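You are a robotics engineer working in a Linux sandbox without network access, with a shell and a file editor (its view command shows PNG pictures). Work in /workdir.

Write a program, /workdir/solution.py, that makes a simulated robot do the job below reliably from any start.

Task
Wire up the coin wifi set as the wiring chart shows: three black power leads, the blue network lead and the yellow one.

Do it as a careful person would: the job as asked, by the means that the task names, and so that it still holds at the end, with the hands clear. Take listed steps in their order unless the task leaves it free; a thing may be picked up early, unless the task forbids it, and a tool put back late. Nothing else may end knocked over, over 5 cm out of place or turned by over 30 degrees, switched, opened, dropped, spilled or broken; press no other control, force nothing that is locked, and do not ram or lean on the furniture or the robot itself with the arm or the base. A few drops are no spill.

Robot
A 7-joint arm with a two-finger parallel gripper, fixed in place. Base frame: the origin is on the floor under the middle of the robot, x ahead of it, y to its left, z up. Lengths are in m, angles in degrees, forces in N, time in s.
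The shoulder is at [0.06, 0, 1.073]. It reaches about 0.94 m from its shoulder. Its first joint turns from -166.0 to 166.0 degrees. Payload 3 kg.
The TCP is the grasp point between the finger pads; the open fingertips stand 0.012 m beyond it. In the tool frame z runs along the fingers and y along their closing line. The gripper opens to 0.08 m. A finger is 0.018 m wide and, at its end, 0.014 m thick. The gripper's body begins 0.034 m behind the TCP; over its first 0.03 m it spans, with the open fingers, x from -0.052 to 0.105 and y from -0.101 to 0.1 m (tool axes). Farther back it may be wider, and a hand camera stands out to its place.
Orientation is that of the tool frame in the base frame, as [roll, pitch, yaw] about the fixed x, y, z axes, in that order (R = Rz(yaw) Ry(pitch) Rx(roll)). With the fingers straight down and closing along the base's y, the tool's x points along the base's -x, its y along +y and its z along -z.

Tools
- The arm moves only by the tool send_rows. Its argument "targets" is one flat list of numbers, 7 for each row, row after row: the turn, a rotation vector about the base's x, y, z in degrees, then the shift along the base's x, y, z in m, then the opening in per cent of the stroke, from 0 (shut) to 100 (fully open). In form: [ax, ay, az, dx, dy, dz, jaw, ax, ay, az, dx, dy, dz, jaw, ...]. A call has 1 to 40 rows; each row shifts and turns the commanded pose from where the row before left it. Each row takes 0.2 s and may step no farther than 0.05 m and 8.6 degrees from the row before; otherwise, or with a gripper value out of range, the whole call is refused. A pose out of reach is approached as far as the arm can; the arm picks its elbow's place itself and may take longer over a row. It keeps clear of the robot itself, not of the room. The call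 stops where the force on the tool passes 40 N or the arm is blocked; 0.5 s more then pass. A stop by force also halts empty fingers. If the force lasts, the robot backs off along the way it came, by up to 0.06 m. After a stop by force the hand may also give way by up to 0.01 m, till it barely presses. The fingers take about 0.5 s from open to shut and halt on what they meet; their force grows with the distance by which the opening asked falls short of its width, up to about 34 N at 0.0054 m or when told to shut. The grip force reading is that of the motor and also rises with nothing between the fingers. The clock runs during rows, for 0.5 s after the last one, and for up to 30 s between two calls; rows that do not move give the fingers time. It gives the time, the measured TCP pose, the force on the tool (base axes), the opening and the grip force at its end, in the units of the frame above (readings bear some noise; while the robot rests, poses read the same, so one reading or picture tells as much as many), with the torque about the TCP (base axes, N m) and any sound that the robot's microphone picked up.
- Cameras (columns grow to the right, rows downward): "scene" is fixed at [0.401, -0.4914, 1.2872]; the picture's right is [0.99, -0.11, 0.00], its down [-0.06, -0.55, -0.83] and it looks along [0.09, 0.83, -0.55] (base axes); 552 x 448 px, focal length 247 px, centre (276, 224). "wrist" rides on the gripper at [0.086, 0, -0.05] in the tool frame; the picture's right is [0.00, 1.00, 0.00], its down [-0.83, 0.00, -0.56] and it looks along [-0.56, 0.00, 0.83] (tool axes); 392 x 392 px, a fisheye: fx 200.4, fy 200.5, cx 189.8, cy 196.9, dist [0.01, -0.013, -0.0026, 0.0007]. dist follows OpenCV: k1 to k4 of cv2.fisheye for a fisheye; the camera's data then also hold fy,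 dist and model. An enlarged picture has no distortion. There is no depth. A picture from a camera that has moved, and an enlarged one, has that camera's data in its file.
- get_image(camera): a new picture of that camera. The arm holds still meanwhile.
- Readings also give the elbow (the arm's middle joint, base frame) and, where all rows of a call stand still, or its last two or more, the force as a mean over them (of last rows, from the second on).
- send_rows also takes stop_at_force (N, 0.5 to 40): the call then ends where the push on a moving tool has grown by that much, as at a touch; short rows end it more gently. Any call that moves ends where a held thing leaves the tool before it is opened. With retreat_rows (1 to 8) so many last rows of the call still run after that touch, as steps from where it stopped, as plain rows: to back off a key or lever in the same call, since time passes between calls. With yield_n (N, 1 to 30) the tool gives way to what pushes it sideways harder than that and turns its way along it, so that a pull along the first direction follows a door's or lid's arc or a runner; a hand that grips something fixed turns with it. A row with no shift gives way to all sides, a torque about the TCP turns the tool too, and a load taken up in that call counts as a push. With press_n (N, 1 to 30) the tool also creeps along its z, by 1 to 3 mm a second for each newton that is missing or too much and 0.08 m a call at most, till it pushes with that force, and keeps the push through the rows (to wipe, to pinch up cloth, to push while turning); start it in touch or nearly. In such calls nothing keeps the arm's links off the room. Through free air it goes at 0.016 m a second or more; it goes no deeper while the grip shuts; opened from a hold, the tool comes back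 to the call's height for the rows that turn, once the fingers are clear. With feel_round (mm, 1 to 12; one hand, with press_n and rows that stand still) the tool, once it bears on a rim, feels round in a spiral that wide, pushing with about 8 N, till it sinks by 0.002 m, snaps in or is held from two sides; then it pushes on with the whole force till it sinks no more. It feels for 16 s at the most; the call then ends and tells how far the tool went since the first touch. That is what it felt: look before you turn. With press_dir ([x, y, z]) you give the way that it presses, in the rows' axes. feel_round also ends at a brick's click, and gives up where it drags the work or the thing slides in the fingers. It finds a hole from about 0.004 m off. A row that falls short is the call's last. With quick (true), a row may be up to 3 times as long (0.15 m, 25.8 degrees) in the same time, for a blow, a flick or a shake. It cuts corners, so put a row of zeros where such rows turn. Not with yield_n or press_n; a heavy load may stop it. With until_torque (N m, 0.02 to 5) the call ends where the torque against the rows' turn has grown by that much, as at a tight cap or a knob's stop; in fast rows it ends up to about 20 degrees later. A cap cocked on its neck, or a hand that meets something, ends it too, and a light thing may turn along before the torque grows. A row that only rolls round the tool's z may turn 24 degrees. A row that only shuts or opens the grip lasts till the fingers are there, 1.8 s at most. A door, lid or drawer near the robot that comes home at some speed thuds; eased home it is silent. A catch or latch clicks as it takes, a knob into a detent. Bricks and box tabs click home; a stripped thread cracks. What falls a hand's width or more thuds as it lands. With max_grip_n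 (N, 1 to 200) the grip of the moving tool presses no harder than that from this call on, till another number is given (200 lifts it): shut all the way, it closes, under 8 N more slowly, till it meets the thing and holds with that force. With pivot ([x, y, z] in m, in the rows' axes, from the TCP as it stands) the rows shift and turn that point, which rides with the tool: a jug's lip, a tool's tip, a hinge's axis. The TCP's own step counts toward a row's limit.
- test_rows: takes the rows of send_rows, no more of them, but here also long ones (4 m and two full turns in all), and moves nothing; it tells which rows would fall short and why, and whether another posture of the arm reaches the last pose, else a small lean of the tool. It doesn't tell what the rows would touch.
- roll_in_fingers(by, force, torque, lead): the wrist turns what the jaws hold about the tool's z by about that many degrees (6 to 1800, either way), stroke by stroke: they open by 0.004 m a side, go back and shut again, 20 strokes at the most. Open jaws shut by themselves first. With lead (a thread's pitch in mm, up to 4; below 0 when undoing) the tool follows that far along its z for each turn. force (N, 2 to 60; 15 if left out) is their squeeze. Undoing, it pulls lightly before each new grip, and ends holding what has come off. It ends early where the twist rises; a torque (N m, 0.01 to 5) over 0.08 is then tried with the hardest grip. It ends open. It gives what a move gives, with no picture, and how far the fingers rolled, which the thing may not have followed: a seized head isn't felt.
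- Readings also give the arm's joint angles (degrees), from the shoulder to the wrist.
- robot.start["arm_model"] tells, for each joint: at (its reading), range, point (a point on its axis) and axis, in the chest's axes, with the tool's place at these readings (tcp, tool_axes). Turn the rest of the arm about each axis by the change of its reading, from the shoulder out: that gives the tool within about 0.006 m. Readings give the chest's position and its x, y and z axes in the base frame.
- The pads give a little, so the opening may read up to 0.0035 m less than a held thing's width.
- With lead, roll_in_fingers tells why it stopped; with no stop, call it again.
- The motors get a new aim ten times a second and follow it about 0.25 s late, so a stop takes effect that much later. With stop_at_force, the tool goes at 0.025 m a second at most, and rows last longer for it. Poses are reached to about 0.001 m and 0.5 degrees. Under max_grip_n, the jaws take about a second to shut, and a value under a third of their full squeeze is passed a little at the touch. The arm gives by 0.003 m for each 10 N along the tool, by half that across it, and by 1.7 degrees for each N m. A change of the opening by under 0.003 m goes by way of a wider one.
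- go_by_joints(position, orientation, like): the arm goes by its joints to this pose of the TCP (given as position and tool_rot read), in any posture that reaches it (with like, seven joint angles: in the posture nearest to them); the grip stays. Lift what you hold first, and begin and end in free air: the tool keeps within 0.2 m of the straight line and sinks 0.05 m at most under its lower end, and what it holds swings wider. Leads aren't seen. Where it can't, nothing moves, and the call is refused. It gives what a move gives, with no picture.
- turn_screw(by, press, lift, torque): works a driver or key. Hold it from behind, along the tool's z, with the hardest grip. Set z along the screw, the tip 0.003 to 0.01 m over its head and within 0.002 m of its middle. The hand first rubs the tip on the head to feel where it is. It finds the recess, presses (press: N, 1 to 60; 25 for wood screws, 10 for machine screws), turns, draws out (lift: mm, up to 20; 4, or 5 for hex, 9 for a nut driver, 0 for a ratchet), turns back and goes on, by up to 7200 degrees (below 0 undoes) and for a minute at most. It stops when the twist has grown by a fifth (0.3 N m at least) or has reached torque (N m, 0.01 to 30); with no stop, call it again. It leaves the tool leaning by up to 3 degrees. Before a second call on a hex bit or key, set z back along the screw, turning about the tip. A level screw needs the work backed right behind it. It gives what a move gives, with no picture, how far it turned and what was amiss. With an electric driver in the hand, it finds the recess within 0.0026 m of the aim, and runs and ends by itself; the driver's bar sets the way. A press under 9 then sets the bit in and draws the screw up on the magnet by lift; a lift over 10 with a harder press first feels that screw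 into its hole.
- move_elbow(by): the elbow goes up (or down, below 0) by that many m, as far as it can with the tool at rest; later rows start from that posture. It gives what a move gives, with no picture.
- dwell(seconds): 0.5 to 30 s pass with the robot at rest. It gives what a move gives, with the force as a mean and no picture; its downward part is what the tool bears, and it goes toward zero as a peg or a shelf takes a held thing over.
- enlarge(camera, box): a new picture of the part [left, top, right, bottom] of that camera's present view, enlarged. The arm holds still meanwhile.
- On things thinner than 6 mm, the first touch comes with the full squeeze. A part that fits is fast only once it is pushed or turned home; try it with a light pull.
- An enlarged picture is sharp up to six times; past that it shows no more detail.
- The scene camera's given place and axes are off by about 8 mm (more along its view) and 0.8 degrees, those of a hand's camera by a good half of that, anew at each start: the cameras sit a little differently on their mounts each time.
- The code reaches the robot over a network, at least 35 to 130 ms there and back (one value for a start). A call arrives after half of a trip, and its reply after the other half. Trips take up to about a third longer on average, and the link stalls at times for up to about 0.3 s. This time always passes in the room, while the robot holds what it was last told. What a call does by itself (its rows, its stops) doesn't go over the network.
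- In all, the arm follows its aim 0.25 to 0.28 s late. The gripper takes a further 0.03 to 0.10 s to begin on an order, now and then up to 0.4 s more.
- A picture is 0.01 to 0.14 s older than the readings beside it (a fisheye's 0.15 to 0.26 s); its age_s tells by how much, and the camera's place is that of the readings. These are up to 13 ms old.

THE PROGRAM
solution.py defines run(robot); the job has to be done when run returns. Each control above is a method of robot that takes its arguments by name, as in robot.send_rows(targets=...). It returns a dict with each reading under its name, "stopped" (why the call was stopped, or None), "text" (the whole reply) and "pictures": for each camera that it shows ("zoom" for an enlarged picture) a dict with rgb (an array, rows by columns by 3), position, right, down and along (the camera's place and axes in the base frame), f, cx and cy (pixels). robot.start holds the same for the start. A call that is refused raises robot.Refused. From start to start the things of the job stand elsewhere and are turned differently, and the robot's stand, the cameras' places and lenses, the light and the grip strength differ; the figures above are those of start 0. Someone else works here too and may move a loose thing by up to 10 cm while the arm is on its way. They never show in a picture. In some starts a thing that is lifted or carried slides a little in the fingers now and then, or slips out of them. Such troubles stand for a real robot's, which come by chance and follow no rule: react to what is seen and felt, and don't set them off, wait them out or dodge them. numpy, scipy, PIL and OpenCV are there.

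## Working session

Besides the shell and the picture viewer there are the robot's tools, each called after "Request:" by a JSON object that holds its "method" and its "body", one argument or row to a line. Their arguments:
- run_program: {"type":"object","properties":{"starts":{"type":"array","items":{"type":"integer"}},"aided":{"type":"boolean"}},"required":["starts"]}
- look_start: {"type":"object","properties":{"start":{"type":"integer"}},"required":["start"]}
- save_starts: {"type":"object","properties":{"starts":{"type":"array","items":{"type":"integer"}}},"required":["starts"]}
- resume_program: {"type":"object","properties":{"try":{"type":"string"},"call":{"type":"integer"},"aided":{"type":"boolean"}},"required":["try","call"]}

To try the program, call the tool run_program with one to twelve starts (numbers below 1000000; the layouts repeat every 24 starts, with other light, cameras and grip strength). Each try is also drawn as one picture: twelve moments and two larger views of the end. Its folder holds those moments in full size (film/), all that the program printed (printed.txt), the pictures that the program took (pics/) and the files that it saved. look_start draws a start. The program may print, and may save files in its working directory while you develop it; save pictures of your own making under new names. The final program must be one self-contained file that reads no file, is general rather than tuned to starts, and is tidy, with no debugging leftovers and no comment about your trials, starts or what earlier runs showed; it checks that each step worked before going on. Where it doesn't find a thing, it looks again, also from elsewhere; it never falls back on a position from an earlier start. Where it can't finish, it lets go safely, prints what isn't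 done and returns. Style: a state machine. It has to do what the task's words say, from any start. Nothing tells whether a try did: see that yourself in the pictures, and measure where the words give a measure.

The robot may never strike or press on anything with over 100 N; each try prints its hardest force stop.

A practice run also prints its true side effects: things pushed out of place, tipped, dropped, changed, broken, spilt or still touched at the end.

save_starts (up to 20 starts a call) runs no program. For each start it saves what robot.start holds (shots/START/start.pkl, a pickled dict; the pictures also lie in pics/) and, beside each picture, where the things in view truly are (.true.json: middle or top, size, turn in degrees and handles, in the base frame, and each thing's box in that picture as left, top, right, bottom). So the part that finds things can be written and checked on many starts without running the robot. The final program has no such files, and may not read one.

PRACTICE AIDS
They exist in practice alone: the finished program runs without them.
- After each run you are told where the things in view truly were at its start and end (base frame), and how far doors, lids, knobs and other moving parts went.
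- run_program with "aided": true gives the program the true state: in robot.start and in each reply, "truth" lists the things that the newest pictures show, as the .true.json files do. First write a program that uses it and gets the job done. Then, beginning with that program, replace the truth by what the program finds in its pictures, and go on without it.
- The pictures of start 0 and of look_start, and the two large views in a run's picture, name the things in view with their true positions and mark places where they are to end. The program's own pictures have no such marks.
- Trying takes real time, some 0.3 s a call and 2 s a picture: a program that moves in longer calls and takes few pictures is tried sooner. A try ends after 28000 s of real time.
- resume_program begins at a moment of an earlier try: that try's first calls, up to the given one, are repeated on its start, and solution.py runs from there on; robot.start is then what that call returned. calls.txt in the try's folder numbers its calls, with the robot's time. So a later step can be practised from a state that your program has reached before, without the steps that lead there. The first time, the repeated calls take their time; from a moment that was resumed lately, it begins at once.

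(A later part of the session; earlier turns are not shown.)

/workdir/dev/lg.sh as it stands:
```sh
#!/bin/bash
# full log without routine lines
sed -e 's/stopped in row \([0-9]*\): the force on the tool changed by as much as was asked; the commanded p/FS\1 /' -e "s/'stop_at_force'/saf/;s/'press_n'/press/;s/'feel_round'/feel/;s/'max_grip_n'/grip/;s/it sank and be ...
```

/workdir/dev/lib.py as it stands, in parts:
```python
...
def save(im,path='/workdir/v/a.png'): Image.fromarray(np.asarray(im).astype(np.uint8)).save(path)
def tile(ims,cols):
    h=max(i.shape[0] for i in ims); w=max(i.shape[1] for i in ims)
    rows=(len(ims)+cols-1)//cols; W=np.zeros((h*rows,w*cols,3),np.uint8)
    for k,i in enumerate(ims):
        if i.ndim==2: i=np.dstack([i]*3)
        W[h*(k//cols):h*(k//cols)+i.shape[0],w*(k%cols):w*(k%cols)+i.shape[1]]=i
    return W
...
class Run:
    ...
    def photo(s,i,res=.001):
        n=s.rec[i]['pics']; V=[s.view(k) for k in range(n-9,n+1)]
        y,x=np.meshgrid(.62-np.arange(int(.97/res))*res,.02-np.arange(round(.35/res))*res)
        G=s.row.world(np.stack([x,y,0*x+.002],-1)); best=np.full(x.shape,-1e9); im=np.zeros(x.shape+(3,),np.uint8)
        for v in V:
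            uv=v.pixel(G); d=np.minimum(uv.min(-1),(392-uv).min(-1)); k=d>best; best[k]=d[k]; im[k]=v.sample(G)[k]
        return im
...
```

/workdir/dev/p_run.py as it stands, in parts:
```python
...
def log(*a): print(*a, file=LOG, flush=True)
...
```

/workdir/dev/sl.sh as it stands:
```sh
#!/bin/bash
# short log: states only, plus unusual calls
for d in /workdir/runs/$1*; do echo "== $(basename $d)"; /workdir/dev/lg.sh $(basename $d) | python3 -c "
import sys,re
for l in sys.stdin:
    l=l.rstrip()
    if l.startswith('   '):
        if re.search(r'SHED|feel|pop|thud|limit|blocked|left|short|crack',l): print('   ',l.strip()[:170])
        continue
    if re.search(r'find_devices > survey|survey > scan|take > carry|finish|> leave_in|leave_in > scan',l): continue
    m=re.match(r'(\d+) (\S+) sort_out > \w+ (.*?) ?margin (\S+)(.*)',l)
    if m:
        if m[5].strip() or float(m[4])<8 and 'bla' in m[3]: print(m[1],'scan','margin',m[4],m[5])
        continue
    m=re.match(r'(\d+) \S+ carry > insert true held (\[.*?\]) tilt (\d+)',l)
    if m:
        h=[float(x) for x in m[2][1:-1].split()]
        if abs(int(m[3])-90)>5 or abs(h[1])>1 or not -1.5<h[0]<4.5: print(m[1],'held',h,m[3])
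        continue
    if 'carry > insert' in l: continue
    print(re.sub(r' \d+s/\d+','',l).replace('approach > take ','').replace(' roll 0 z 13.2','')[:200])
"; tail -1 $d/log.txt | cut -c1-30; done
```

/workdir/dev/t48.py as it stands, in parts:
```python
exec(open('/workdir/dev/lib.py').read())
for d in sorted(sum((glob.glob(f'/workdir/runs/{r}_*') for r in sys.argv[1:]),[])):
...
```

Request:
{"method": "run_program", "body": {
  "starts": [106,178,202,226,96,144,168,113,161,185,107,131],
  "aided": true
}}

```text
start 106: the program ran to its end; ended at 885 s after 607 calls; force stops 0; side effects: none; picture: runs/048_start106/film.png
truly, at the start (base frame, m): power lead middle [0.261, 0.566, 0.743]; power plug middle [0.388, 0.467, 0.746], turned -121.0 degrees; power plug middle [0.41, 0.5, 0.746], turned -121.0 degrees; power lead middle [0.426, 0.288, 0.744]; power plug middle [0.293, 0.38, 0.746], turned 47.0 degrees; power plug middle [0.321, 0.412, 0.746], turned 50.0 degrees; power lead middle [0.114, 0.374, 0.697]; power plug middle [0.243, 0.301, 0.746], turned 69.0 degrees; power plug middle [0.247, 0.34, 0.746], turned 75.0 degrees; blue network lead middle [0.136, 0.614, 0.743]; blue network plug middle [0.219, 0.477, 0.746], turned -142.0 degrees; blue network plug middle [0.246, 0.503, 0.746], turned -137.0 degrees; yellow network lead middle [0.479, 0.273, 0.744]; yellow network plug middle [0.422, 0.378, 0.746], turned 13.0 degrees; yellow network plug middle [0.468, 0.38, 0.746], turned 29.0 degrees
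truly, at the end (base frame, m): power lead middle [0.192, 0.579, 0.755]; power plug middle [0.184, 0.729, 0.765], turned -47.0 degrees; power plug middle [0.379, 0.535, 0.766], turned 133.0 degrees; power lead middle [0.47, 0.37, 0.76]; power plug middle [0.344, 0.569, 0.766], turned -41.0 degrees; power plug middle [0.667, 0.247, 0.766], turned -48.0 degrees; power lead middle [0.287, 0.434, 0.75]; power plug middle [0.309, 0.605, 0.766], turned 135.0 degrees; power plug middle [0.46, 0.453, 0.766], turned -45.0 degrees; blue network lead middle [0.277, 0.478, 0.754]; blue network plug middle [0.228, 0.688, 0.765], turned -45.0 degrees; blue network plug middle [0.504, 0.412, 0.766], turned 134.0 degrees; yellow network lead middle [0.508, 0.328, 0.757]; yellow network plug middle [0.546, 0.37, 0.766], turned -45.0 degrees; yellow network plug middle [0.629, 0.287, 0.766], turned -45.0 degrees
plugged 10 tries [2, 2, 2, 3, 2]

start 178: the program ran to its end; ended at 849 s after 603 calls; force stops 0; side effects: none; picture: runs/048_start178/film.png
truly, at the start (base frame, m): power lead middle [0.261, 0.566, 0.743]; power plug middle [0.387, 0.467, 0.746], turned -121.0 degrees; power plug middle [0.41, 0.5, 0.746], turned -121.0 degrees; power lead middle [0.426, 0.289, 0.744]; power plug middle [0.293, 0.38, 0.746], turned 47.0 degrees; power plug middle [0.32, 0.412, 0.746], turned 50.0 degrees; power lead middle [0.113, 0.374, 0.697]; power plug middle [0.243, 0.301, 0.746], turned 69.0 degrees; power plug middle [0.247, 0.34, 0.746], turned 75.0 degrees; blue network lead middle [0.135, 0.614, 0.743]; blue network plug middle [0.219, 0.477, 0.746], turned -142.0 degrees; blue network plug middle [0.245, 0.503, 0.746], turned -137.0 degrees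; yellow network lead middle [0.478, 0.273, 0.744]; yellow network plug middle [0.422, 0.378, 0.746], turned 13.0 degrees; yellow network plug middle [0.467, 0.38, 0.746], turned 29.0 degrees
truly, at the end (base frame, m): power lead middle [0.228, 0.554, 0.75]; power plug middle [0.184, 0.729, 0.766], turned -45.0 degrees; power plug middle [0.377, 0.534, 0.767], turned -47.0 degrees; power lead middle [0.437, 0.353, 0.758]; power plug middle [0.344, 0.57, 0.766], turned -45.0 degrees; power plug middle [0.667, 0.247, 0.766], turned 134.0 degrees; power lead middle [0.288, 0.43, 0.751]; power plug middle [0.308, 0.605, 0.765], turned 133.0 degrees; power plug middle [0.46, 0.454, 0.765], turned -45.0 degrees; blue network lead middle [0.314, 0.502, 0.76]; blue network plug middle [0.504, 0.413, 0.766], turned -45.0 degrees; blue network plug middle [0.228, 0.687, 0.766], turned -42.0 degrees; yellow network lead middle [0.518, 0.247, 0.763]; yellow network plug middle [0.629, 0.287, 0.765], turned 135.0 degrees; yellow network plug middle [0.547, 0.37, 0.766], turned 135.0 degrees
plugged 10 tries [3, 2, 2, 2, 2]

start 202: the program ran to its end; ended at 932 s after 703 calls; force stops 0; side effects: none; picture: runs/048_start202/film.png
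truly, at the start (base frame, m): power lead middle [0.261, 0.566, 0.743]; power lead middle [0.426, 0.289, 0.744]; power lead middle [0.113, 0.374, 0.697]; blue network lead middle [0.135, 0.614, 0.743]; blue network plug middle [0.219, 0.477, 0.746], turned -142.0 degrees; blue network plug middle [0.245, 0.503, 0.746], turned -137.0 degrees; yellow network lead middle [0.478, 0.273, 0.744]; yellow network plug middle [0.422, 0.378, 0.746], turned 13.0 degrees; yellow network plug middle [0.467, 0.38, 0.746], turned 29.0 degrees
truly, at the end (base frame, m): power lead middle [0.179, 0.535, 0.753]; power plug middle [0.185, 0.729, 0.766], turned 144.0 degrees; power plug middle [0.379, 0.535, 0.767], turned -47.0 degrees; power lead middle [0.489, 0.378, 0.757]; power plug middle [0.346, 0.567, 0.766], turned -32.0 degrees; power plug middle [0.666, 0.247, 0.766], turned -49.0 degrees; power lead middle [0.286, 0.434, 0.749]; power plug middle [0.308, 0.605, 0.766], turned 134.0 degrees; power plug middle [0.46, 0.454, 0.766], turned -45.0 degrees; blue network lead middle [0.333, 0.504, 0.77]; blue network plug middle [0.228, 0.688, 0.766], turned 135.0 degrees; blue network plug middle [0.504, 0.412, 0.766], turned 135.0 degrees; yellow network lead middle [0.52, 0.325, 0.771]; yellow network plug middle [0.628, 0.288, 0.766], turned 131.0 degrees; yellow network plug middle [0.547, 0.37, 0.766], turned -45.0 degrees
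plugged 10 tries [2, 12, 2, 2, 3]

start 226: the program ran to its end; ended at 1110 s after 793 calls; force stops 0; side effects: none; picture: runs/048_start226/film.png
truly, at the start (base frame, m): power lead middle [0.261, 0.566, 0.743]; power lead middle [0.426, 0.288, 0.744]; power plug middle [0.293, 0.38, 0.746], turned 47.0 degrees; power plug middle [0.321, 0.412, 0.746], turned 50.0 degrees; power lead middle [0.114, 0.374, 0.697]; power plug middle [0.243, 0.301, 0.746], turned 69.0 degrees; power plug middle [0.247, 0.34, 0.746], turned 75.0 degrees; blue network lead middle [0.136, 0.614, 0.743]; blue network plug middle [0.219, 0.477, 0.746], turned -142.0 degrees; blue network plug middle [0.246, 0.503, 0.746], turned -137.0 degrees; yellow network lead middle [0.479, 0.273, 0.744]; yellow network plug middle [0.422, 0.378, 0.746], turned 13.0 degrees; yellow network plug middle [0.468, 0.38, 0.746], turned 29.0 degrees
truly, at the end (base frame, m): power lead middle [0.189, 0.546, 0.766]; power plug middle [0.184, 0.728, 0.766], turned 135.0 degrees; power plug middle [0.379, 0.535, 0.766], turned 136.0 degrees; power lead middle [0.49, 0.38, 0.758]; power plug middle [0.346, 0.567, 0.766], turned -33.0 degrees; power plug middle [0.666, 0.247, 0.766], turned -50.0 degrees; power lead middle [0.286, 0.434, 0.751]; power plug middle [0.309, 0.605, 0.766], turned 135.0 degrees; power plug middle [0.46, 0.453, 0.766], turned -45.0 degrees; blue network lead middle [0.294, 0.485, 0.755]; blue network plug middle [0.504, 0.412, 0.766], turned 135.0 degrees; blue network plug middle [0.228, 0.688, 0.766], turned 135.0 degrees; yellow network lead middle [0.518, 0.325, 0.771]; yellow network plug middle [0.629, 0.287, 0.766], turned 133.0 degrees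; yellow network plug middle [0.547, 0.37, 0.766], turned -45.0 degrees
plugged 10 tries [2, 6, 2, 3, 4]

start 96: the program ran to its end; ended at 694 s after 539 calls; force stops 0; side effects: none; picture: runs/048_start96/film.png
truly, at the start (base frame, m): power lead middle [0.35, 0.571, 0.742]; power plug middle [0.443, 0.447, 0.746], turned -149.0 degrees; power lead middle [0.535, 0.286, 0.744]; power lead middle [0.151, 0.391, 0.68]; power plug middle [0.28, 0.343, 0.746], turned 73.0 degrees; power plug middle [0.273, 0.386, 0.746], turned 86.0 degrees; blue network lead middle [0.248, 0.556, 0.742]; blue network plug middle [0.343, 0.429, 0.746], turned -136.0 degrees; blue network plug middle [0.372, 0.457, 0.746], turned -136.0 degrees; yellow network lead middle [0.555, 0.287, 0.744]; yellow network plug middle [0.481, 0.381, 0.746], turned 29.0 degrees; yellow network plug middle [0.534, 0.394, 0.746], turned 28.0 degrees
truly, at the end (base frame, m): power lead middle [0.35, 0.487, 0.763]; power plug middle [0.379, 0.605, 0.766], turned -45.0 degrees; power plug middle [0.531, 0.454, 0.766], turned 135.0 degrees; power lead middle [0.516, 0.349, 0.756]; power plug middle [0.414, 0.57, 0.766], turned 136.0 degrees; power plug middle [0.738, 0.247, 0.766], turned -45.0 degrees; power lead middle [0.268, 0.549, 0.752]; power plug middle [0.255, 0.729, 0.766], turned 135.0 degrees; power plug middle [0.45, 0.535, 0.766], turned -46.0 degrees; blue network lead middle [0.364, 0.474, 0.761]; blue network plug middle [0.574, 0.412, 0.765], turned -45.0 degrees; blue network plug middle [0.299, 0.688, 0.766], turned -44.0 degrees; yellow network lead middle [0.582, 0.251, 0.754]; yellow network plug middle [0.617, 0.37, 0.767], turned -45.0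 degrees; yellow network plug middle [0.7, 0.287, 0.766], turned -45.0 degrees
plugged 10 tries [2, 3, 2, 2, 2]

start 144: the program ran to its end; ended at 678 s after 540 calls; force stops 0; side effects: none; picture: runs/048_start144/film.png
truly, at the start (base frame, m): power lead middle [0.35, 0.571, 0.742]; power plug middle [0.443, 0.447, 0.746], turned -149.0 degrees; power plug middle [0.477, 0.467, 0.746], turned -149.0 degrees; power lead middle [0.535, 0.286, 0.744]; power plug middle [0.385, 0.346, 0.746], turned 63.0 degrees; power plug middle [0.406, 0.381, 0.746], turned 58.0 degrees; power lead middle [0.151, 0.391, 0.68]; power plug middle [0.28, 0.343, 0.746], turned 73.0 degrees; power plug middle [0.273, 0.386, 0.746], turned 86.0 degrees; blue network lead middle [0.248, 0.556, 0.742]; blue network plug middle [0.343, 0.429, 0.746], turned -136.0 degrees; blue network plug middle [0.372, 0.457, 0.746], turned -136.0 degrees; yellow network lead middle [0.555, 0.287, 0.744]; yellow network plug middle [0.481, 0.381, 0.746], turned 29.0 degrees; yellow network plug middle [0.534, 0.394, 0.746], turned 28.0 degrees
truly, at the end (base frame, m): power lead middle [0.35, 0.488, 0.763]; power plug middle [0.379, 0.605, 0.766], turned -45.0 degrees; power plug middle [0.531, 0.454, 0.766], turned 135.0 degrees; power lead middle [0.516, 0.349, 0.755]; power plug middle [0.414, 0.57, 0.766], turned 136.0 degrees; power plug middle [0.738, 0.247, 0.766], turned -46.0 degrees; power lead middle [0.269, 0.549, 0.752]; power plug middle [0.255, 0.729, 0.766], turned 135.0 degrees; power plug middle [0.45, 0.535, 0.766], turned -45.0 degrees; blue network lead middle [0.366, 0.476, 0.761]; blue network plug middle [0.575, 0.412, 0.766], turned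 -45.0 degrees; blue network plug middle [0.299, 0.688, 0.766], turned -45.0 degrees; yellow network lead middle [0.583, 0.251, 0.752]; yellow network plug middle [0.617, 0.37, 0.765], turned -45.0 degrees; yellow network plug middle [0.7, 0.287, 0.766], turned -45.0 degrees
plugged 10 tries [2, 3, 2, 2, 2]

start 168: the program ran to its end; ended at 656 s after 532 calls; force stops 0; side effects: none; picture: runs/048_start168/film.png
truly, at the start (base frame, m): power lead middle [0.35, 0.571, 0.742]; power plug middle [0.443, 0.447, 0.746], turned -149.0 degrees; power plug middle [0.477, 0.467, 0.746], turned -149.0 degrees; power lead middle [0.535, 0.286, 0.744]; power plug middle [0.385, 0.346, 0.746], turned 63.0 degrees; power plug middle [0.406, 0.381, 0.746], turned 58.0 degrees; power lead middle [0.151, 0.391, 0.68]; power plug middle [0.28, 0.343, 0.746], turned 73.0 degrees; power plug middle [0.273, 0.386, 0.746], turned 86.0 degrees; blue network lead middle [0.248, 0.556, 0.742]; blue network plug middle [0.343, 0.429, 0.746], turned -136.0 degrees; blue network plug middle [0.372, 0.457, 0.746], turned -136.0 degrees; yellow network lead middle [0.555, 0.287, 0.744]; yellow network plug middle [0.481, 0.381, 0.746], turned 29.0 degrees; yellow network plug middle [0.534, 0.394, 0.746], turned 28.0 degrees
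truly, at the end (base frame, m): power lead middle [0.349, 0.488, 0.763]; power plug middle [0.379, 0.605, 0.766], turned -45.0 degrees; power plug middle [0.531, 0.454, 0.765], turned 133.0 degrees; power lead middle [0.516, 0.349, 0.756]; power plug middle [0.414, 0.57, 0.766], turned 136.0 degrees; power plug middle [0.738, 0.247, 0.766], turned -46.0 degrees; power lead middle [0.268, 0.547, 0.752]; power plug middle [0.255, 0.729, 0.765], turned 135.0 degrees; power plug middle [0.449, 0.535, 0.766], turned -46.0 degrees; blue network lead middle [0.364, 0.474, 0.761]; blue network plug middle [0.575, 0.412, 0.765], turned -45.0 degrees; blue network plug middle [0.299, 0.688, 0.766], turned -45.0 degrees; yellow network lead middle [0.583, 0.251, 0.753]; yellow network plug middle [0.617, 0.37, 0.767], turned -44.0 degrees; yellow network plug middle [0.7, 0.287, 0.766], turned -45.0 degrees
plugged 10 tries [2, 3, 2, 2, 2]

start 113: the program ran to its end; ended at 837 s after 636 calls; force stops 0; side effects: none; picture: runs/048_start113/film.png
truly, at the start (base frame, m): power lead middle [0.211, 0.665, 0.742]; power lead middle [0.569, 0.346, 0.743]; power lead middle [0.12, 0.601, 0.742]; power plug middle [0.232, 0.484, 0.746], turned -129.0 degrees; power plug middle [0.257, 0.515, 0.746], turned -129.0 degrees; blue network lead middle [0.321, 0.631, 0.746]; blue network plug middle [0.353, 0.478, 0.746], turned -158.0 degrees; blue network plug middle [0.391, 0.493, 0.746], turned -158.0 degrees; yellow network lead middle [0.56, 0.378, 0.745]; yellow network plug middle [0.48, 0.454, 0.746], turned 32.0 degrees; yellow network plug middle [0.507, 0.481, 0.746], turned 34.0 degrees
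truly, at the end (base frame, m): power lead middle [0.364, 0.525, 0.751]; power plug middle [0.379, 0.676, 0.767], turned -46.0 degrees; power plug middle [0.531, 0.524, 0.766], turned 135.0 degrees; power lead middle [0.532, 0.433, 0.756]; power plug middle [0.738, 0.317, 0.765], turned 133.0 degrees; power plug middle [0.414, 0.641, 0.765], turned -49.0 degrees; power lead middle [0.247, 0.604, 0.749]; power plug middle [0.45, 0.606, 0.766], turned -46.0 degrees; power plug middle [0.255, 0.8, 0.765], turned -44.0 degrees; blue network lead middle [0.366, 0.555, 0.761]; blue network plug middle [0.299, 0.759, 0.766], turned -45.0 degrees; blue network plug middle [0.574, 0.483, 0.765], turned -46.0 degrees; yellow network lead middle [0.584, 0.321, 0.752]; yellow network plug middle [0.617, 0.44, 0.767], turned -45.0 degrees; yellow network plug middle [0.7, 0.358, 0.766], turned -45.0 degrees
plugged 10 tries [2, 2, 3, 2, 2]

start 161: the program ran to its end; ended at 892 s after 651 calls; force stops 0; side effects: none; picture: runs/048_start161/film.png
truly, at the start (base frame, m): power lead middle [0.211, 0.665, 0.742]; power plug middle [0.355, 0.59, 0.746], turned -110.0 degrees; power lead middle [0.569, 0.346, 0.743]; power lead middle [0.12, 0.601, 0.742]; power plug middle [0.232, 0.484, 0.746], turned -129.0 degrees; power plug middle [0.257, 0.515, 0.746], turned -129.0 degrees; blue network lead middle [0.321, 0.631, 0.746]; blue network plug middle [0.353, 0.478, 0.746], turned -158.0 degrees; blue network plug middle [0.391, 0.493, 0.746], turned -158.0 degrees; yellow network lead middle [0.56, 0.378, 0.745]; yellow network plug middle [0.48, 0.454, 0.746], turned 32.0 degrees; yellow network plug middle [0.507, 0.481, 0.746], turned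 34.0 degrees
truly, at the end (base frame, m): power lead middle [0.397, 0.564, 0.749]; power plug middle [0.379, 0.676, 0.767], turned -45.0 degrees; power plug middle [0.531, 0.524, 0.766], turned 135.0 degrees; power lead middle [0.532, 0.434, 0.755]; power plug middle [0.738, 0.317, 0.765], turned 133.0 degrees; power plug middle [0.414, 0.641, 0.766], turned 138.0 degrees; power lead middle [0.248, 0.603, 0.749]; power plug middle [0.449, 0.606, 0.767], turned -46.0 degrees; power plug middle [0.255, 0.8, 0.766], turned -45.0 degrees; blue network lead middle [0.366, 0.556, 0.763]; blue network plug middle [0.299, 0.759, 0.766], turned -45.0 degrees; blue network plug middle [0.575, 0.483, 0.766], turned -45.0 degrees; yellow network lead middle [0.584, 0.321, 0.75]; yellow network plug middle [0.617, 0.441, 0.765], turned -46.0 degrees; yellow network plug middle [0.7, 0.358, 0.766], turned -45.0 degrees
plugged 10 tries [2, 2, 4, 2, 2]

start 185: the program ran to its end; ended at 777 s after 562 calls; force stops 0; side effects: none; picture: runs/048_start185/film.png
truly, at the start (base frame, m): power lead middle [0.212, 0.665, 0.742]; power plug middle [0.355, 0.59, 0.746], turned -110.0 degrees; power plug middle [0.369, 0.628, 0.746], turned -110.0 degrees; power lead middle [0.569, 0.346, 0.743]; power plug middle [0.407, 0.386, 0.746], turned 65.0 degrees; power plug middle [0.43, 0.414, 0.746], turned 77.0 degrees; power lead middle [0.12, 0.601, 0.742]; power plug middle [0.232, 0.484, 0.746], turned -129.0 degrees; power plug middle [0.257, 0.515, 0.746], turned -129.0 degrees; blue network lead middle [0.322, 0.631, 0.746]; blue network plug middle [0.354, 0.478, 0.746], turned -158.0 degrees; blue network plug middle [0.391, 0.492, 0.746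], turned -158.0 degrees; yellow network lead middle [0.56, 0.378, 0.745]; yellow network plug middle [0.48, 0.454, 0.746], turned 32.0 degrees; yellow network plug middle [0.507, 0.481, 0.746], turned 34.0 degrees
truly, at the end (base frame, m): power lead middle [0.369, 0.527, 0.752]; power plug middle [0.379, 0.676, 0.766], turned -45.0 degrees; power plug middle [0.531, 0.524, 0.766], turned 136.0 degrees; power lead middle [0.524, 0.416, 0.756]; power plug middle [0.415, 0.64, 0.766], turned 136.0 degrees; power plug middle [0.738, 0.317, 0.765], turned -46.0 degrees; power lead middle [0.248, 0.604, 0.75]; power plug middle [0.45, 0.605, 0.765], turned -45.0 degrees; power plug middle [0.255, 0.8, 0.766], turned -45.0 degrees; blue network lead middle [0.373, 0.562, 0.76]; blue network plug middle [0.299, 0.759, 0.766], turned -45.0 degrees; blue network plug middle [0.575, 0.483, 0.766], turned -46.0 degrees; yellow network lead middle [0.585, 0.32, 0.753]; yellow network plug middle [0.617, 0.441, 0.765], turned -46.0 degrees; yellow network plug middle [0.7, 0.358, 0.766], turned -45.0 degrees
plugged 10 tries [3, 2, 3, 2, 2]

start 107: the program ran to its end; ended at 755 s after 567 calls; force stops 0; side effects: none; picture: runs/048_start107/film.png
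truly, at the start (base frame, m): power lead middle [0.137, 0.555, 0.746]; power plug middle [0.267, 0.464, 0.746], turned 52.0 degrees; power plug middle [0.288, 0.5, 0.746], turned 68.0 degrees; power lead middle [0.442, 0.25, 0.742]; power plug middle [0.348, 0.381, 0.746], turned 29.0 degrees; power plug middle [0.383, 0.4, 0.746], turned 29.0 degrees; power lead middle [0.204, 0.378, 0.742]; power plug middle [0.312, 0.276, 0.746], turned -148.0 degrees; power plug middle [0.346, 0.297, 0.746], turned -148.0 degrees; blue network lead middle [0.081, 0.568, 0.743]; blue network plug middle [0.166, 0.43, 0.746], turned -141.0 degrees; blue network plug middle [0.175, 0.45, 0.746], turned -141.0 degrees; yellow network lead middle [0.487, 0.212, 0.744]; yellow network plug middle [0.409, 0.295, 0.746], turned 34.0 degrees; yellow network plug middle [0.443, 0.317, 0.746], turned 34.0 degrees
truly, at the end (base frame, m): power lead middle [0.236, 0.467, 0.753]; power plug middle [0.379, 0.464, 0.766], turned 135.0 degrees; power plug middle [0.185, 0.658, 0.765], turned 136.0 degrees; power lead middle [0.439, 0.271, 0.751]; power plug middle [0.344, 0.499, 0.766], turned -45.0 degrees; power plug middle [0.668, 0.176, 0.766], turned -45.0 degrees; power lead middle [0.29, 0.344, 0.748]; power plug middle [0.46, 0.383, 0.765], turned -45.0 degrees; power plug middle [0.308, 0.535, 0.765], turned -45.0 degrees; blue network lead middle [0.273, 0.418, 0.753]; blue network plug middle [0.228, 0.618, 0.766], turned 135.0 degrees; blue network plug middle [0.504, 0.342, 0.766], turned 135.0 degrees; yellow network lead middle [0.512, 0.18, 0.752]; yellow network plug middle [0.546, 0.299, 0.767], turned -45.0 degrees; yellow network plug middle [0.629, 0.216, 0.765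], turned -45.0 degrees
plugged 10 tries [2, 2, 2, 6, 2]

start 131: the program ran to its end; ended at 887 s after 671 calls; force stops 0; side effects: none; picture: runs/048_start131/film.png
truly, at the start (base frame, m): power lead middle [0.137, 0.555, 0.746]; power plug middle [0.267, 0.464, 0.746], turned 52.0 degrees; power plug middle [0.288, 0.5, 0.746], turned 68.0 degrees; power lead middle [0.442, 0.249, 0.742]; power plug middle [0.348, 0.381, 0.746], turned 29.0 degrees; power plug middle [0.383, 0.4, 0.746], turned 29.0 degrees; power lead middle [0.204, 0.378, 0.742]; power plug middle [0.312, 0.276, 0.746], turned -148.0 degrees; power plug middle [0.346, 0.297, 0.746], turned -148.0 degrees; blue network lead middle [0.081, 0.568, 0.743]; blue network plug middle [0.166, 0.43, 0.746], turned -141.0 degrees; blue network plug middle [0.176, 0.45, 0.746], turned -141.0 degrees; yellow network lead middle [0.488, 0.212, 0.744]; yellow network plug middle [0.409, 0.294, 0.746], turned 34.0 degrees; yellow network plug middle [0.443, 0.316, 0.746], turned 34.0 degrees
truly, at the end (base frame, m): power lead middle [0.192, 0.475, 0.751]; power plug middle [0.379, 0.464, 0.766], turned 135.0 degrees; power plug middle [0.185, 0.658, 0.765], turned 135.0 degrees; power lead middle [0.437, 0.271, 0.751]; power plug middle [0.344, 0.499, 0.766], turned -45.0 degrees; power plug middle [0.667, 0.176, 0.765], turned -45.0 degrees; power lead middle [0.289, 0.344, 0.748]; power plug middle [0.46, 0.383, 0.765], turned -45.0 degrees; power plug middle [0.308, 0.535, 0.765], turned -45.0 degrees; blue network lead middle [0.276, 0.409, 0.753]; blue network plug middle [0.504, 0.341, 0.766], turned -45.0 degrees; blue network plug middle [0.228, 0.617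, 0.765], turned -45.0 degrees; yellow network lead middle [0.513, 0.18, 0.751]; yellow network plug middle [0.546, 0.299, 0.767], turned -45.0 degrees; yellow network plug middle [0.629, 0.216, 0.765], turned -45.0 degrees
plugged 10 tries [2, 2, 2, 13, 2]
```

```bash
cd /workdir && cp -r src old/src_l && python3 dev/t48.py 048; cat dev/t48.py; cat > dev/t85.py <<'E'
exec(open('/workdir/dev/lib.py').read())
ims=[]
for n in sys.argv[1:]:
    r=Run(n); L=open(r.dir+'/log.txt').read().split('\n'); calls=[x['call'] for x in r.rec]
    c=[int(l.split()[0]) for l in L if 'lay_aside > ' in l][0]
    k=[i for i,x in enumerate(calls) if x>c][0]
    j=[i for i,x in enumerate(r.rec) if sum(c=='black' for c in x['plugged'].values())==6]
    for i in (k,j[0],len(r.rec)-1):
        im=r.photo(i,.0015).copy(); cv2.putText(im,n[4:]+' '+str(r.rec[i]['call']),(5,225),0,.5,(255,0,0),2); ims.append(im)
save(tile(ims,3))
E
python3 dev/t85.py 048_start106 048_start202 048_start226 048_start96 048_start113 048_start131 && echo ok; dev/sl.sh 048_start131 | cut -c1-130 | tail -42
```

```text
048_start106 OK []
048_start107 OK []
048_start113 OK []
048_start131 OK []
048_start144 OK []
048_start161 OK []
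048_start168 OK []
048_start178 OK [('hub 9 V', np.float64(-1.8), -2)]
048_start185 OK []
048_start202 OK [('modem 9 V', np.float64(0.4), 9), ('hub 24 V', np.float64(-0.2), 13)]
048_start226 OK [('hub 24 V', np.float64(-0.0), 12), ('aerial 24 V', np.float64(-0.2), -5)]
048_start96 OK []
exec(open('/workdir/dev/lib.py').read())
for d in sorted(sum((glob.glob(f'/workdir/runs/{r}_*') for r in sys.argv[1:]),[])):
    if not os.path.exists(d+'/rec.pkl'): continue
    rec=pickle.load(open(d+'/rec.pkl','rb'))[-1]; f=Frame(rec['o'],rec['yaw']); out=[]
    for t in rec['truth']:
        if 'plug' not in t['name']: continue
        p=f.local(t['centre']); s=min(SOCKETS,key=lambda s:abs(SOCKETS[s][1]-p[1]))
        out.append((s if p[2]>.02 else None,p[0]*1000+(2 if 'power' in t['name'] else 0),(t['yaw']-f.yaw+45)%90-45))
    m=np.median([o[1] for o in out]); wires=[set(w) for W in CHART.values() for w in W]
    ok=len(out)==10 and all({out[k][0],out[k+1][0]} in wires for k in range(0,10,2))
    print(os.path.basename(d),'OK' if ok else 'WRONG',[(s,round(x-m,1),round(a)) for s,x,a in out if x<m-1.5 or abs(a)>5])
ok
206 bla(-91,138,69|0.75) -> hub 24 V cost 1.4  roll -4 z 15.2
244 scan margin 19.9  SIDE [[-170.8, 288.9]]
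248 bla(-154,80,-103|0.76) -> hub 5 V cost 1.0  roll 0 z 13.6
267 held [6.4, 0.1, -10.7] 90
286 scan margin 22.4  SIDE [[-170.8, 288.9]]
290 bla(-194,103,-89|0.74) -> timer 5 V cost 0.0  roll 0 z 13.6
328 scan margin 22.4  SIDE [[-170.8, 288.9]]
332 pinch > choose blu(-188,304,-98|0.65) s 132 at [-169.2  462. ] gap 0.0143
344 pinch > shift blu(-170,292,-94|0.83) s 144 at [-142.7  462.5] gap 0.0037
352 shift > scan to blu(-240,270,-106|-0.73) at [-195.1  431.4]
365 scan margin 22.4  RAISED [([-211.1, 356.0, 10.3], 103)]
369 approach > choose blu(-213,358,1|0.66) -> modem LAN cost 2.2  roll 0 z 16.6
373 approach > choose blu(-185,296,-71|0.66) -> modem LAN cost 2.4  roll 0 z 16.6
377 approach > choose blu(-213,358,1|0.66) -> modem LAN cost 6.4  roll 0 z 16.6
381 approach > choose blu(-185,296,-71|0.66) -> modem LAN cost 6.6  roll 0 z 16.6
391 pinch > shift blu(-213,358,1|0.66) s 18 at [-255.6  363.7] gap 0.0034
397 shift > scan to blu(-240,250,-96|-1.38) at [-236.5  292.3]
415 blu(-237,250,-86|0.97) -> modem LAN cost 0.0  roll 0 z 13.6
430 held [2.2, -0.8, -6.5] 83
    432 send {press: 18, feel: 4} [-19.2 390.1  35.8] F [-1.1 -0.4 -0.4] 0.0142 stopped in row 10: sank
    433 send {press: 18, feel: 7} [-18.6 390.2  36.1] F [-2.1 -0.4 -1.2] 0.0142 stopped in row 10: sank
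433 insert > withdraw
434 withdraw > carry
443 held [3.5, -0.2, -5.7] 99
    445 send {press: 18, feel: 4} [-16.2 389.9  30.5] F [-2.6 -1.1 -0.8] 0.0142 stopped in row 10: sank  snap
463 choose > unplug
    470 send {} [-49.9 390.9  31.7] F [ 0.9 -1.1 -0.5] 0.0141  pop
470 unplug > hoist
477 hoist > carry landing blu(-210,-40,-99|-0.59)
486 held [4.5, 0.1, -7.4] 96
    488 send {press: 18, feel: 4} [-17.3 390.1  32.2] F [-0.3 -0.6  0.3] 0.0141 stopped in row 10: sank  snap
506 scan margin 22.4  SIDE [[-211.0, 19.5]]
510 approach > choose blu(-210,20,-127|0.89) -> timer NET IN cost 0.1  roll 0 z 13.6
514 approach > choose blu(-210,20,-127|0.89) -> timer NET IN cost 4.3  roll 0 z 13.6
527 pinch > shift blu(-210,20,-127|0.89) s 18 at [-183.3   52.4] gap 0.0036
533 shift > scan to blu(-210,-20,-102|-0.84) at [-201.    20.7]
551 blu(-207,-20,-100|0.98) -> timer NET IN cost 0.0  roll 0 z 13.6
593 yel(-237,-334,-82|0.58) -> aerial LAN cost 0.0  roll 0 z 13.6
632 yel(-228,22,90|0.94) -> timer NET OUT cost 0.0  roll 0 z 13.6
651 held [4.3, -0.5, -7.0] 84
    653 send {press: 18, feel: 4} [-17.  -60.   34.4] F [-0.8 -0.3  0.1] 0.0141 stopped in row 10: sank  snap
671 886s/1028 finish > None 
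```

View /workdir/v/a.png

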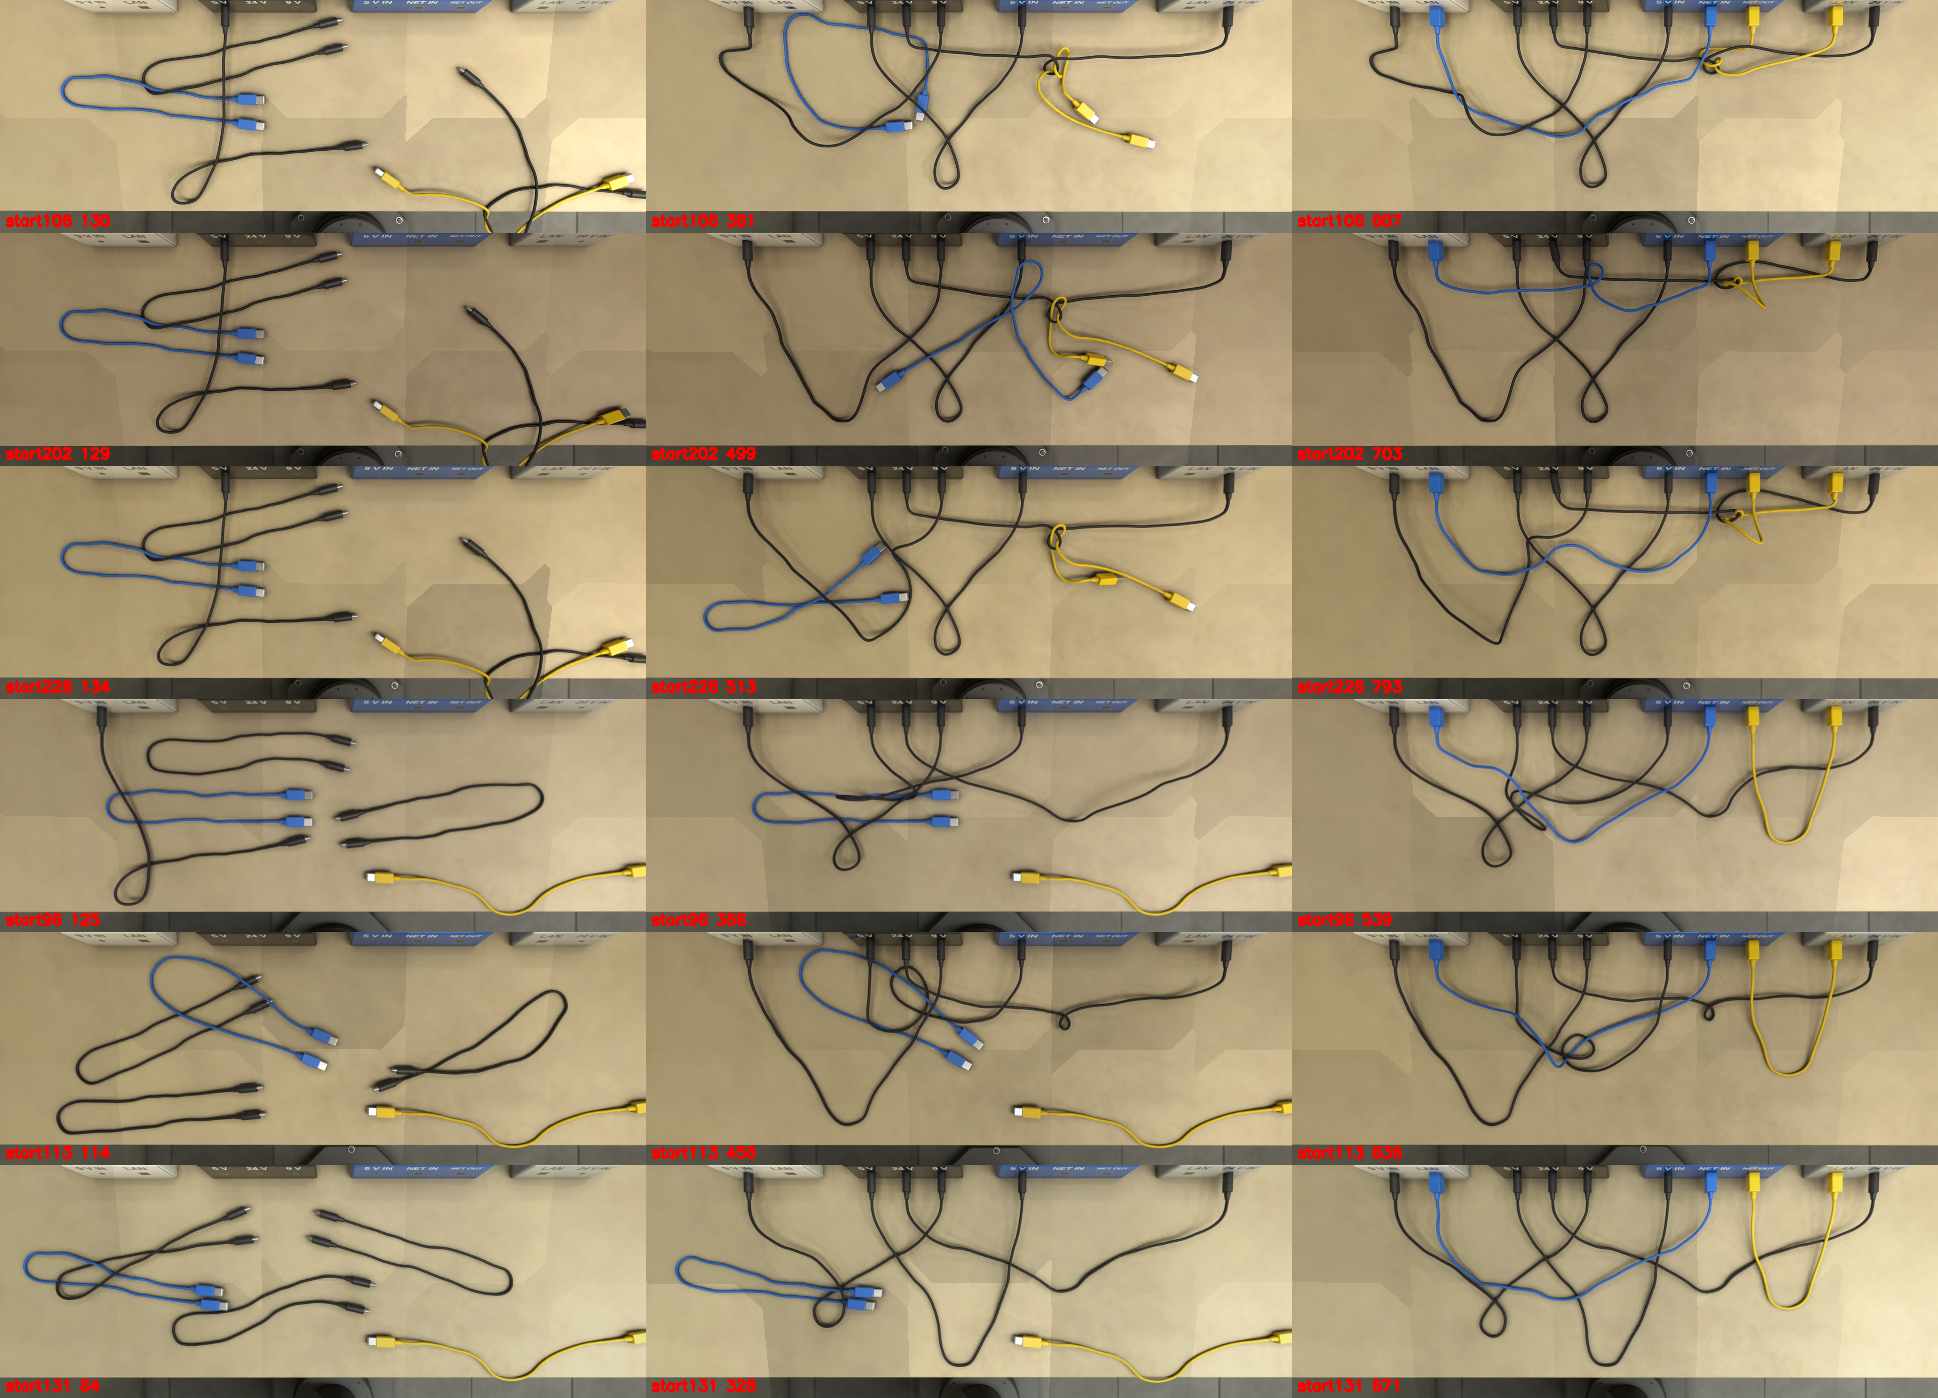

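```bash
cd /workdir && cat > dev/t86.py <<'E'
exec(open('/workdir/dev/lib.py').read())
ims=[]
for n in sys.argv[1:]:
    r=Run(n); im=r.photo(0,.0004)
    a=int((.62-.15)/.0004); b=int((.62+.27)/.0004); ims.append(im[int(.05/.0004):int(.25/.0004),a:b])
save(tile(ims,2))
E
python3 dev/t86.py 048_start106 048_start96 048_start113 048_start107; dev/sl.sh 048_start106 | cut -c1-150 | head -14;  dev/sl.sh 048_start96 | cut -c1-150 | head -8; dev/sl.sh 048_start178 | cut -c1-150 | head -12
```

```text
== 048_start106
49 bla(-275,107,-67|0.77) -> hub 5 V cost 0.0  roll 0 z 13.6
85 uncover > approach
89 yel(-95,31,58|1.02) -> None cost 1.5  roll -4 z 15.5
    SHED 1 [-100.    30.4  119.6] [58.1 -0.3 -0.1]
104 take > hoist gap 0.014 held [  2.   0. -10.]
111 hoist > lay_aside landing yel(-245,-390,-90|0.00)
113 lay_aside > put_down at [-245.5   42.6   35.3] [90.2  0.3  0.1]
117 put_down > scan at [-246.1   42.9   74.9] [90.2  0.3  0.2]
130 scan margin 25.0  SIDE [[-249.2, 37.4]]
130 uncover > approach
134 yel(-249,37,54|0.83) -> None cost 0.0  roll 0 z 13.6
142 take > hoist gap 0.0111 held [ 1.9  0.  -7.2]
149 hoist > lay_down landing yel(-165,-390,-85|0.00)
== 048_start96
49 bla(-269,160,-62|0.78) -> modem 9 V cost 0.0  roll 0 z 13.6
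85 uncover > approach
89 yel(-100,43,74|1.02) -> None cost 1.5  roll -4 z 15.5
99 take > hoist gap 0.0146 held [ 2.3  0.  -9.9]
106 hoist > lay_aside landing yel(-245,-390,-90|0.00)
108 lay_aside > put_down at [-244.6   43.    36.6] [90.3  0.1  0.2]
112 put_down > scan at [-245.2   42.9   76. ] [90.3  0.1  0.2]
== 048_start178
49 bla(-275,107,-67|0.79) -> hub 5 V cost 0.0  roll 0 z 13.6
88 uncover > approach
92 yel(-95,32,58|1.03) -> None cost 1.5  roll -4 z 15.5
    SHED 1 [-99.7  29.8 120. ] [58.8 -0.1  0.4]
104 take > hoist gap 0.0143 held [ 2.4  0.  -9.6]
111 hoist > lay_aside landing yel(-245,-390,-90|0.00)
113 lay_aside > put_down at [-247.4   44.1   38.5] [90.   0.1 -0.5]
117 put_down > scan at [-247.5   43.9   74.6] [90.1  0.1 -0.5]
130 scan margin 25.0  SIDE [[-246.4, 40.4], [-238.7, -279.9]]
130 uncover > approach
134 yel(-240,-279,-66|0.76) -> None cost 0.0  roll 0 z 13.6
```

View /workdir/v/a.png

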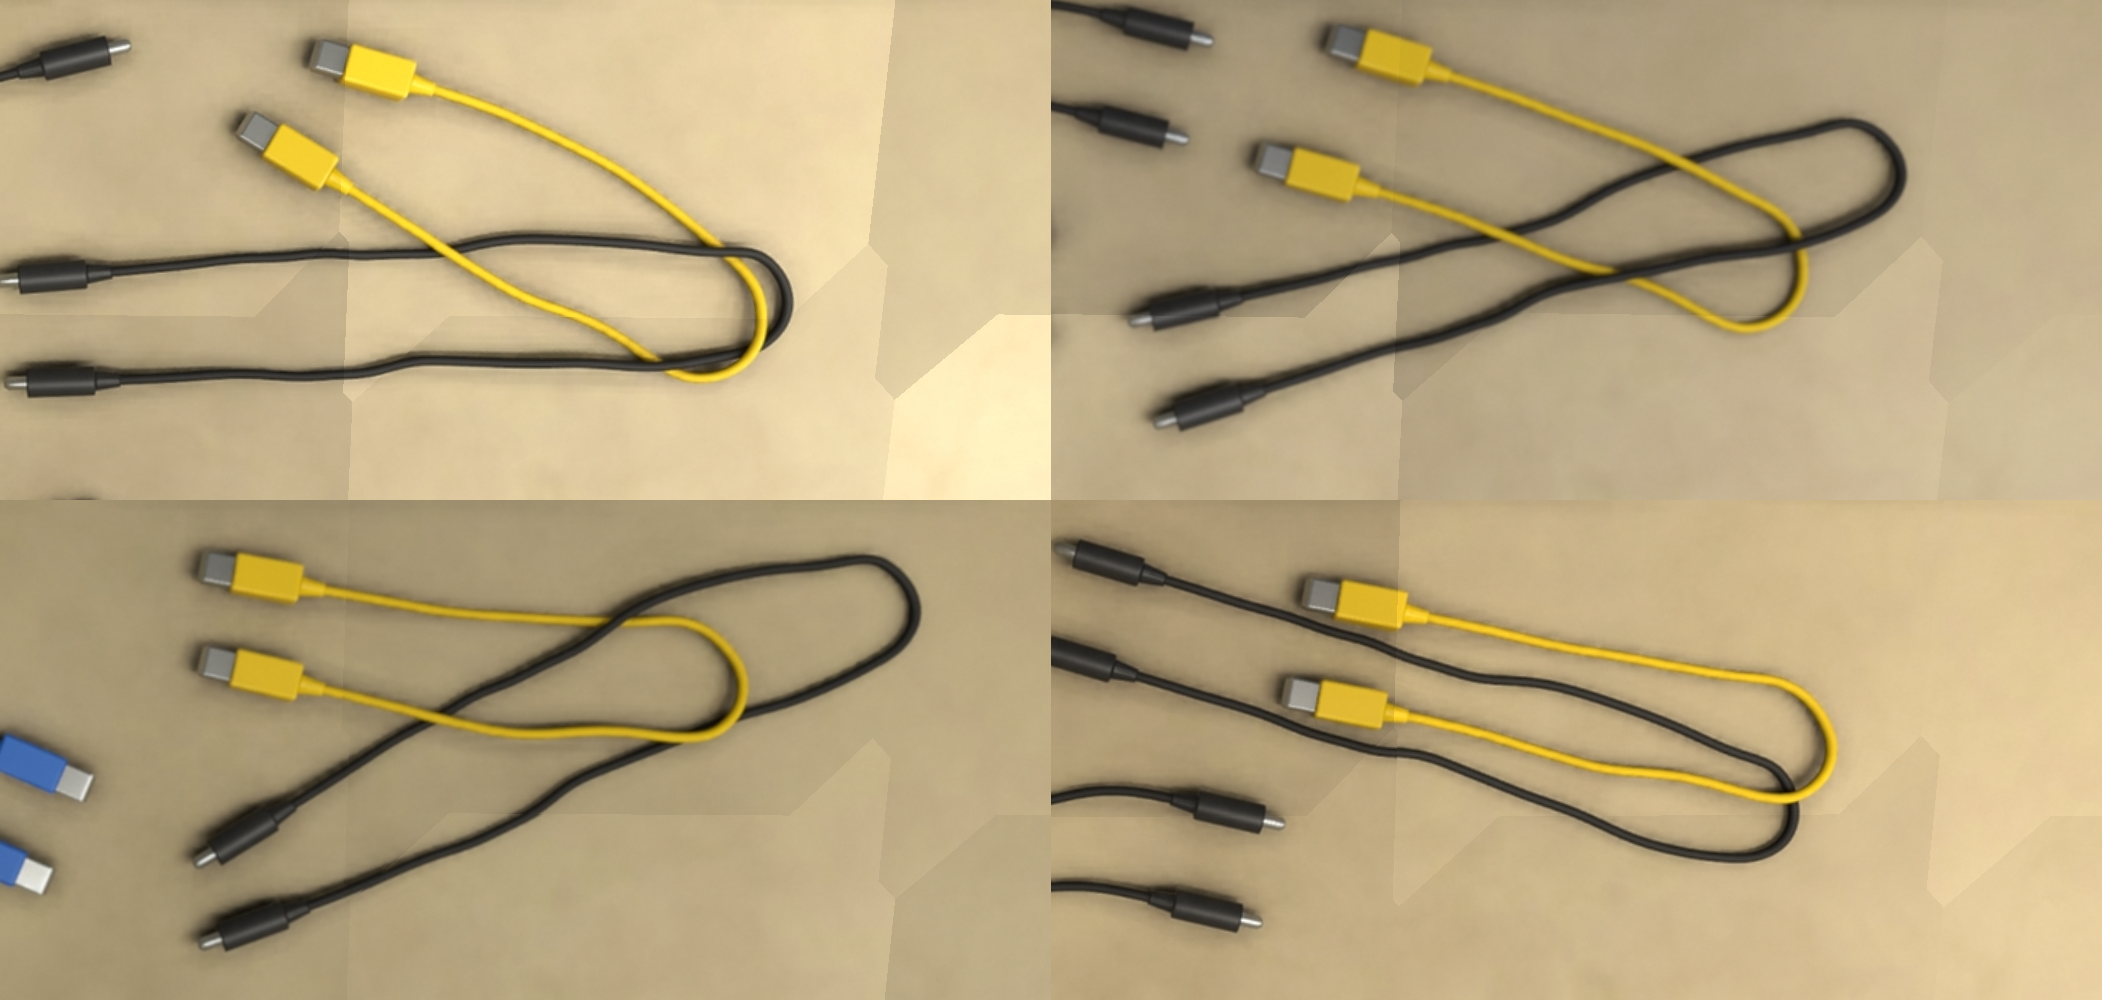

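```bash
cd /workdir && cat > dev/t87.py <<'E'
exec(open('/workdir/dev/lib.py').read())
ims=[]
for n in sys.argv[1:]:
    r=Run(n)
    j=[i for i,x in enumerate(r.rec) if sum('24' in s for s in x['plugged'])==2][0]
    k=[i for i,x in enumerate(r.rec) if any('24' in s for s in x['plugged'])][0]
    for i in (2,3,k,j,len(r.rec)-1):
        im=r.photo(i,.0015)[:,240:].copy(); cv2.putText(im,n[4:]+' '+str(r.rec[i]['call']),(5,225),0,.5,(255,0,0),2); ims.append(im)
save(tile(ims,5))
E
python3 dev/t87.py 048_start106 048_start178 048_start202 048_start226; dev/sl.sh 048_start178 | cut -c1-150 | sed -n 12,30p; dev/sl.sh 048_start202 | cut -c1-150 | sed -n 11,26p
```

```text
134 yel(-240,-279,-66|0.76) -> None cost 0.0  roll 0 z 13.6
143 take > hoist gap 0.0112 held [ 2.1  0.  -8.4]
149 hoist > lay_down landing yel(-115,-330,-90|0.00)
151 lay_down > put_down to yel(-220,-70,131|-2.16) at [-219.6  -69.1]
155 put_down > scan at [-219.   -69.4   74.2] [131.2   0.2   0.2]
168 scan margin 19.9  RAISED [([-86.7, -286.3, 11.1], 99)]
172 bla(-205,109,-82|0.80) -> timer 5 V cost 0.0  roll 0 z 13.6
211 scan margin 19.7  RAISED [([-86.7, -286.3, 11.1], 99)]
215 bla(-55,122,-76|0.86) -> modem 9 V cost 2.6  roll 8 z 16.8
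225 take > hoist gap 0.0107 held [  2.    0.  -11.4]
232 hoist > carry landing bla(-130,0,-89|-2.33)
261 scan margin 13.2  RAISED [([-86.7, -286.3, 11.1], 99)]
265 bla(-69,0,-74|0.87) -> hub 9 V cost 2.1  roll 4 z 17.2
    SHED 1 [-100.3    3.5  119.6] [-73.7   0.3   0.1]
284 held [2.1, 0.5, -10.6] 82
    286 send {press: 18, feel: 4} [-14.3 176.5  39. ] F [-1.2 -0.9 -0.8] 0.0105 stopped in row 10: sank  snap
304 scan margin 13.1  RAISED [([-86.7, -286.3, 11.1], 99)]
308 bla(-91,-57,90|0.74) -> aerial 24 V cost 1.5  roll -4 z 15.5
345 scan margin 15.3  SIDE [[-88.8, -304.0]]
129 uncover > approach
133 yel(-247,40,55|0.84) -> None cost 0.0  roll 0 z 13.6
140 take > hoist gap 0.011 held [ 2.1  0.  -7.8]
147 hoist > lay_down landing yel(-195,-390,-90|0.00)
148 lay_down > put_down to yel(-240,-120,110|-0.51) at [-237.9 -119.3]
152 put_down > scan at [-239.9 -119.1   76.2] [110.   -0.1   0.3]
165 scan margin 22.5  RAISED [([-233.0, -110.6, 10.4], 80)]
169 bla(-81,-144,29|0.75) -> aerial 24 V cost 0.0  roll 0 z 13.6
207 scan margin 23.7  RAISED [([-223.1, -106.4, 9.4], 82)]
211 bla(-206,109,-82|0.81) -> timer 5 V cost 0.0  roll 0 z 13.6
246 scan margin 23.5  RAISED [([-223.1, -106.4, 9.4], 82)]
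250 bla(-159,-320,-71|0.66) -> hub 24 V cost 0.0  roll 0 z 13.6
289 scan margin 23.5  RAISED [([-170.8, -51.2, 10.4], 82)]
293 pinch > choose bla(-55,122,-77|0.74) s 225 at [-118.3  364.5] gap 0.0136
297 pinch > choose bla(-16,130,-76|0.90) s 258 at [-85.3 401.8] gap 0.0136
301 pinch > choose bla(-55,122,-77|0.74) s 225 at [-118.3  364.5] gap 0.0136
```

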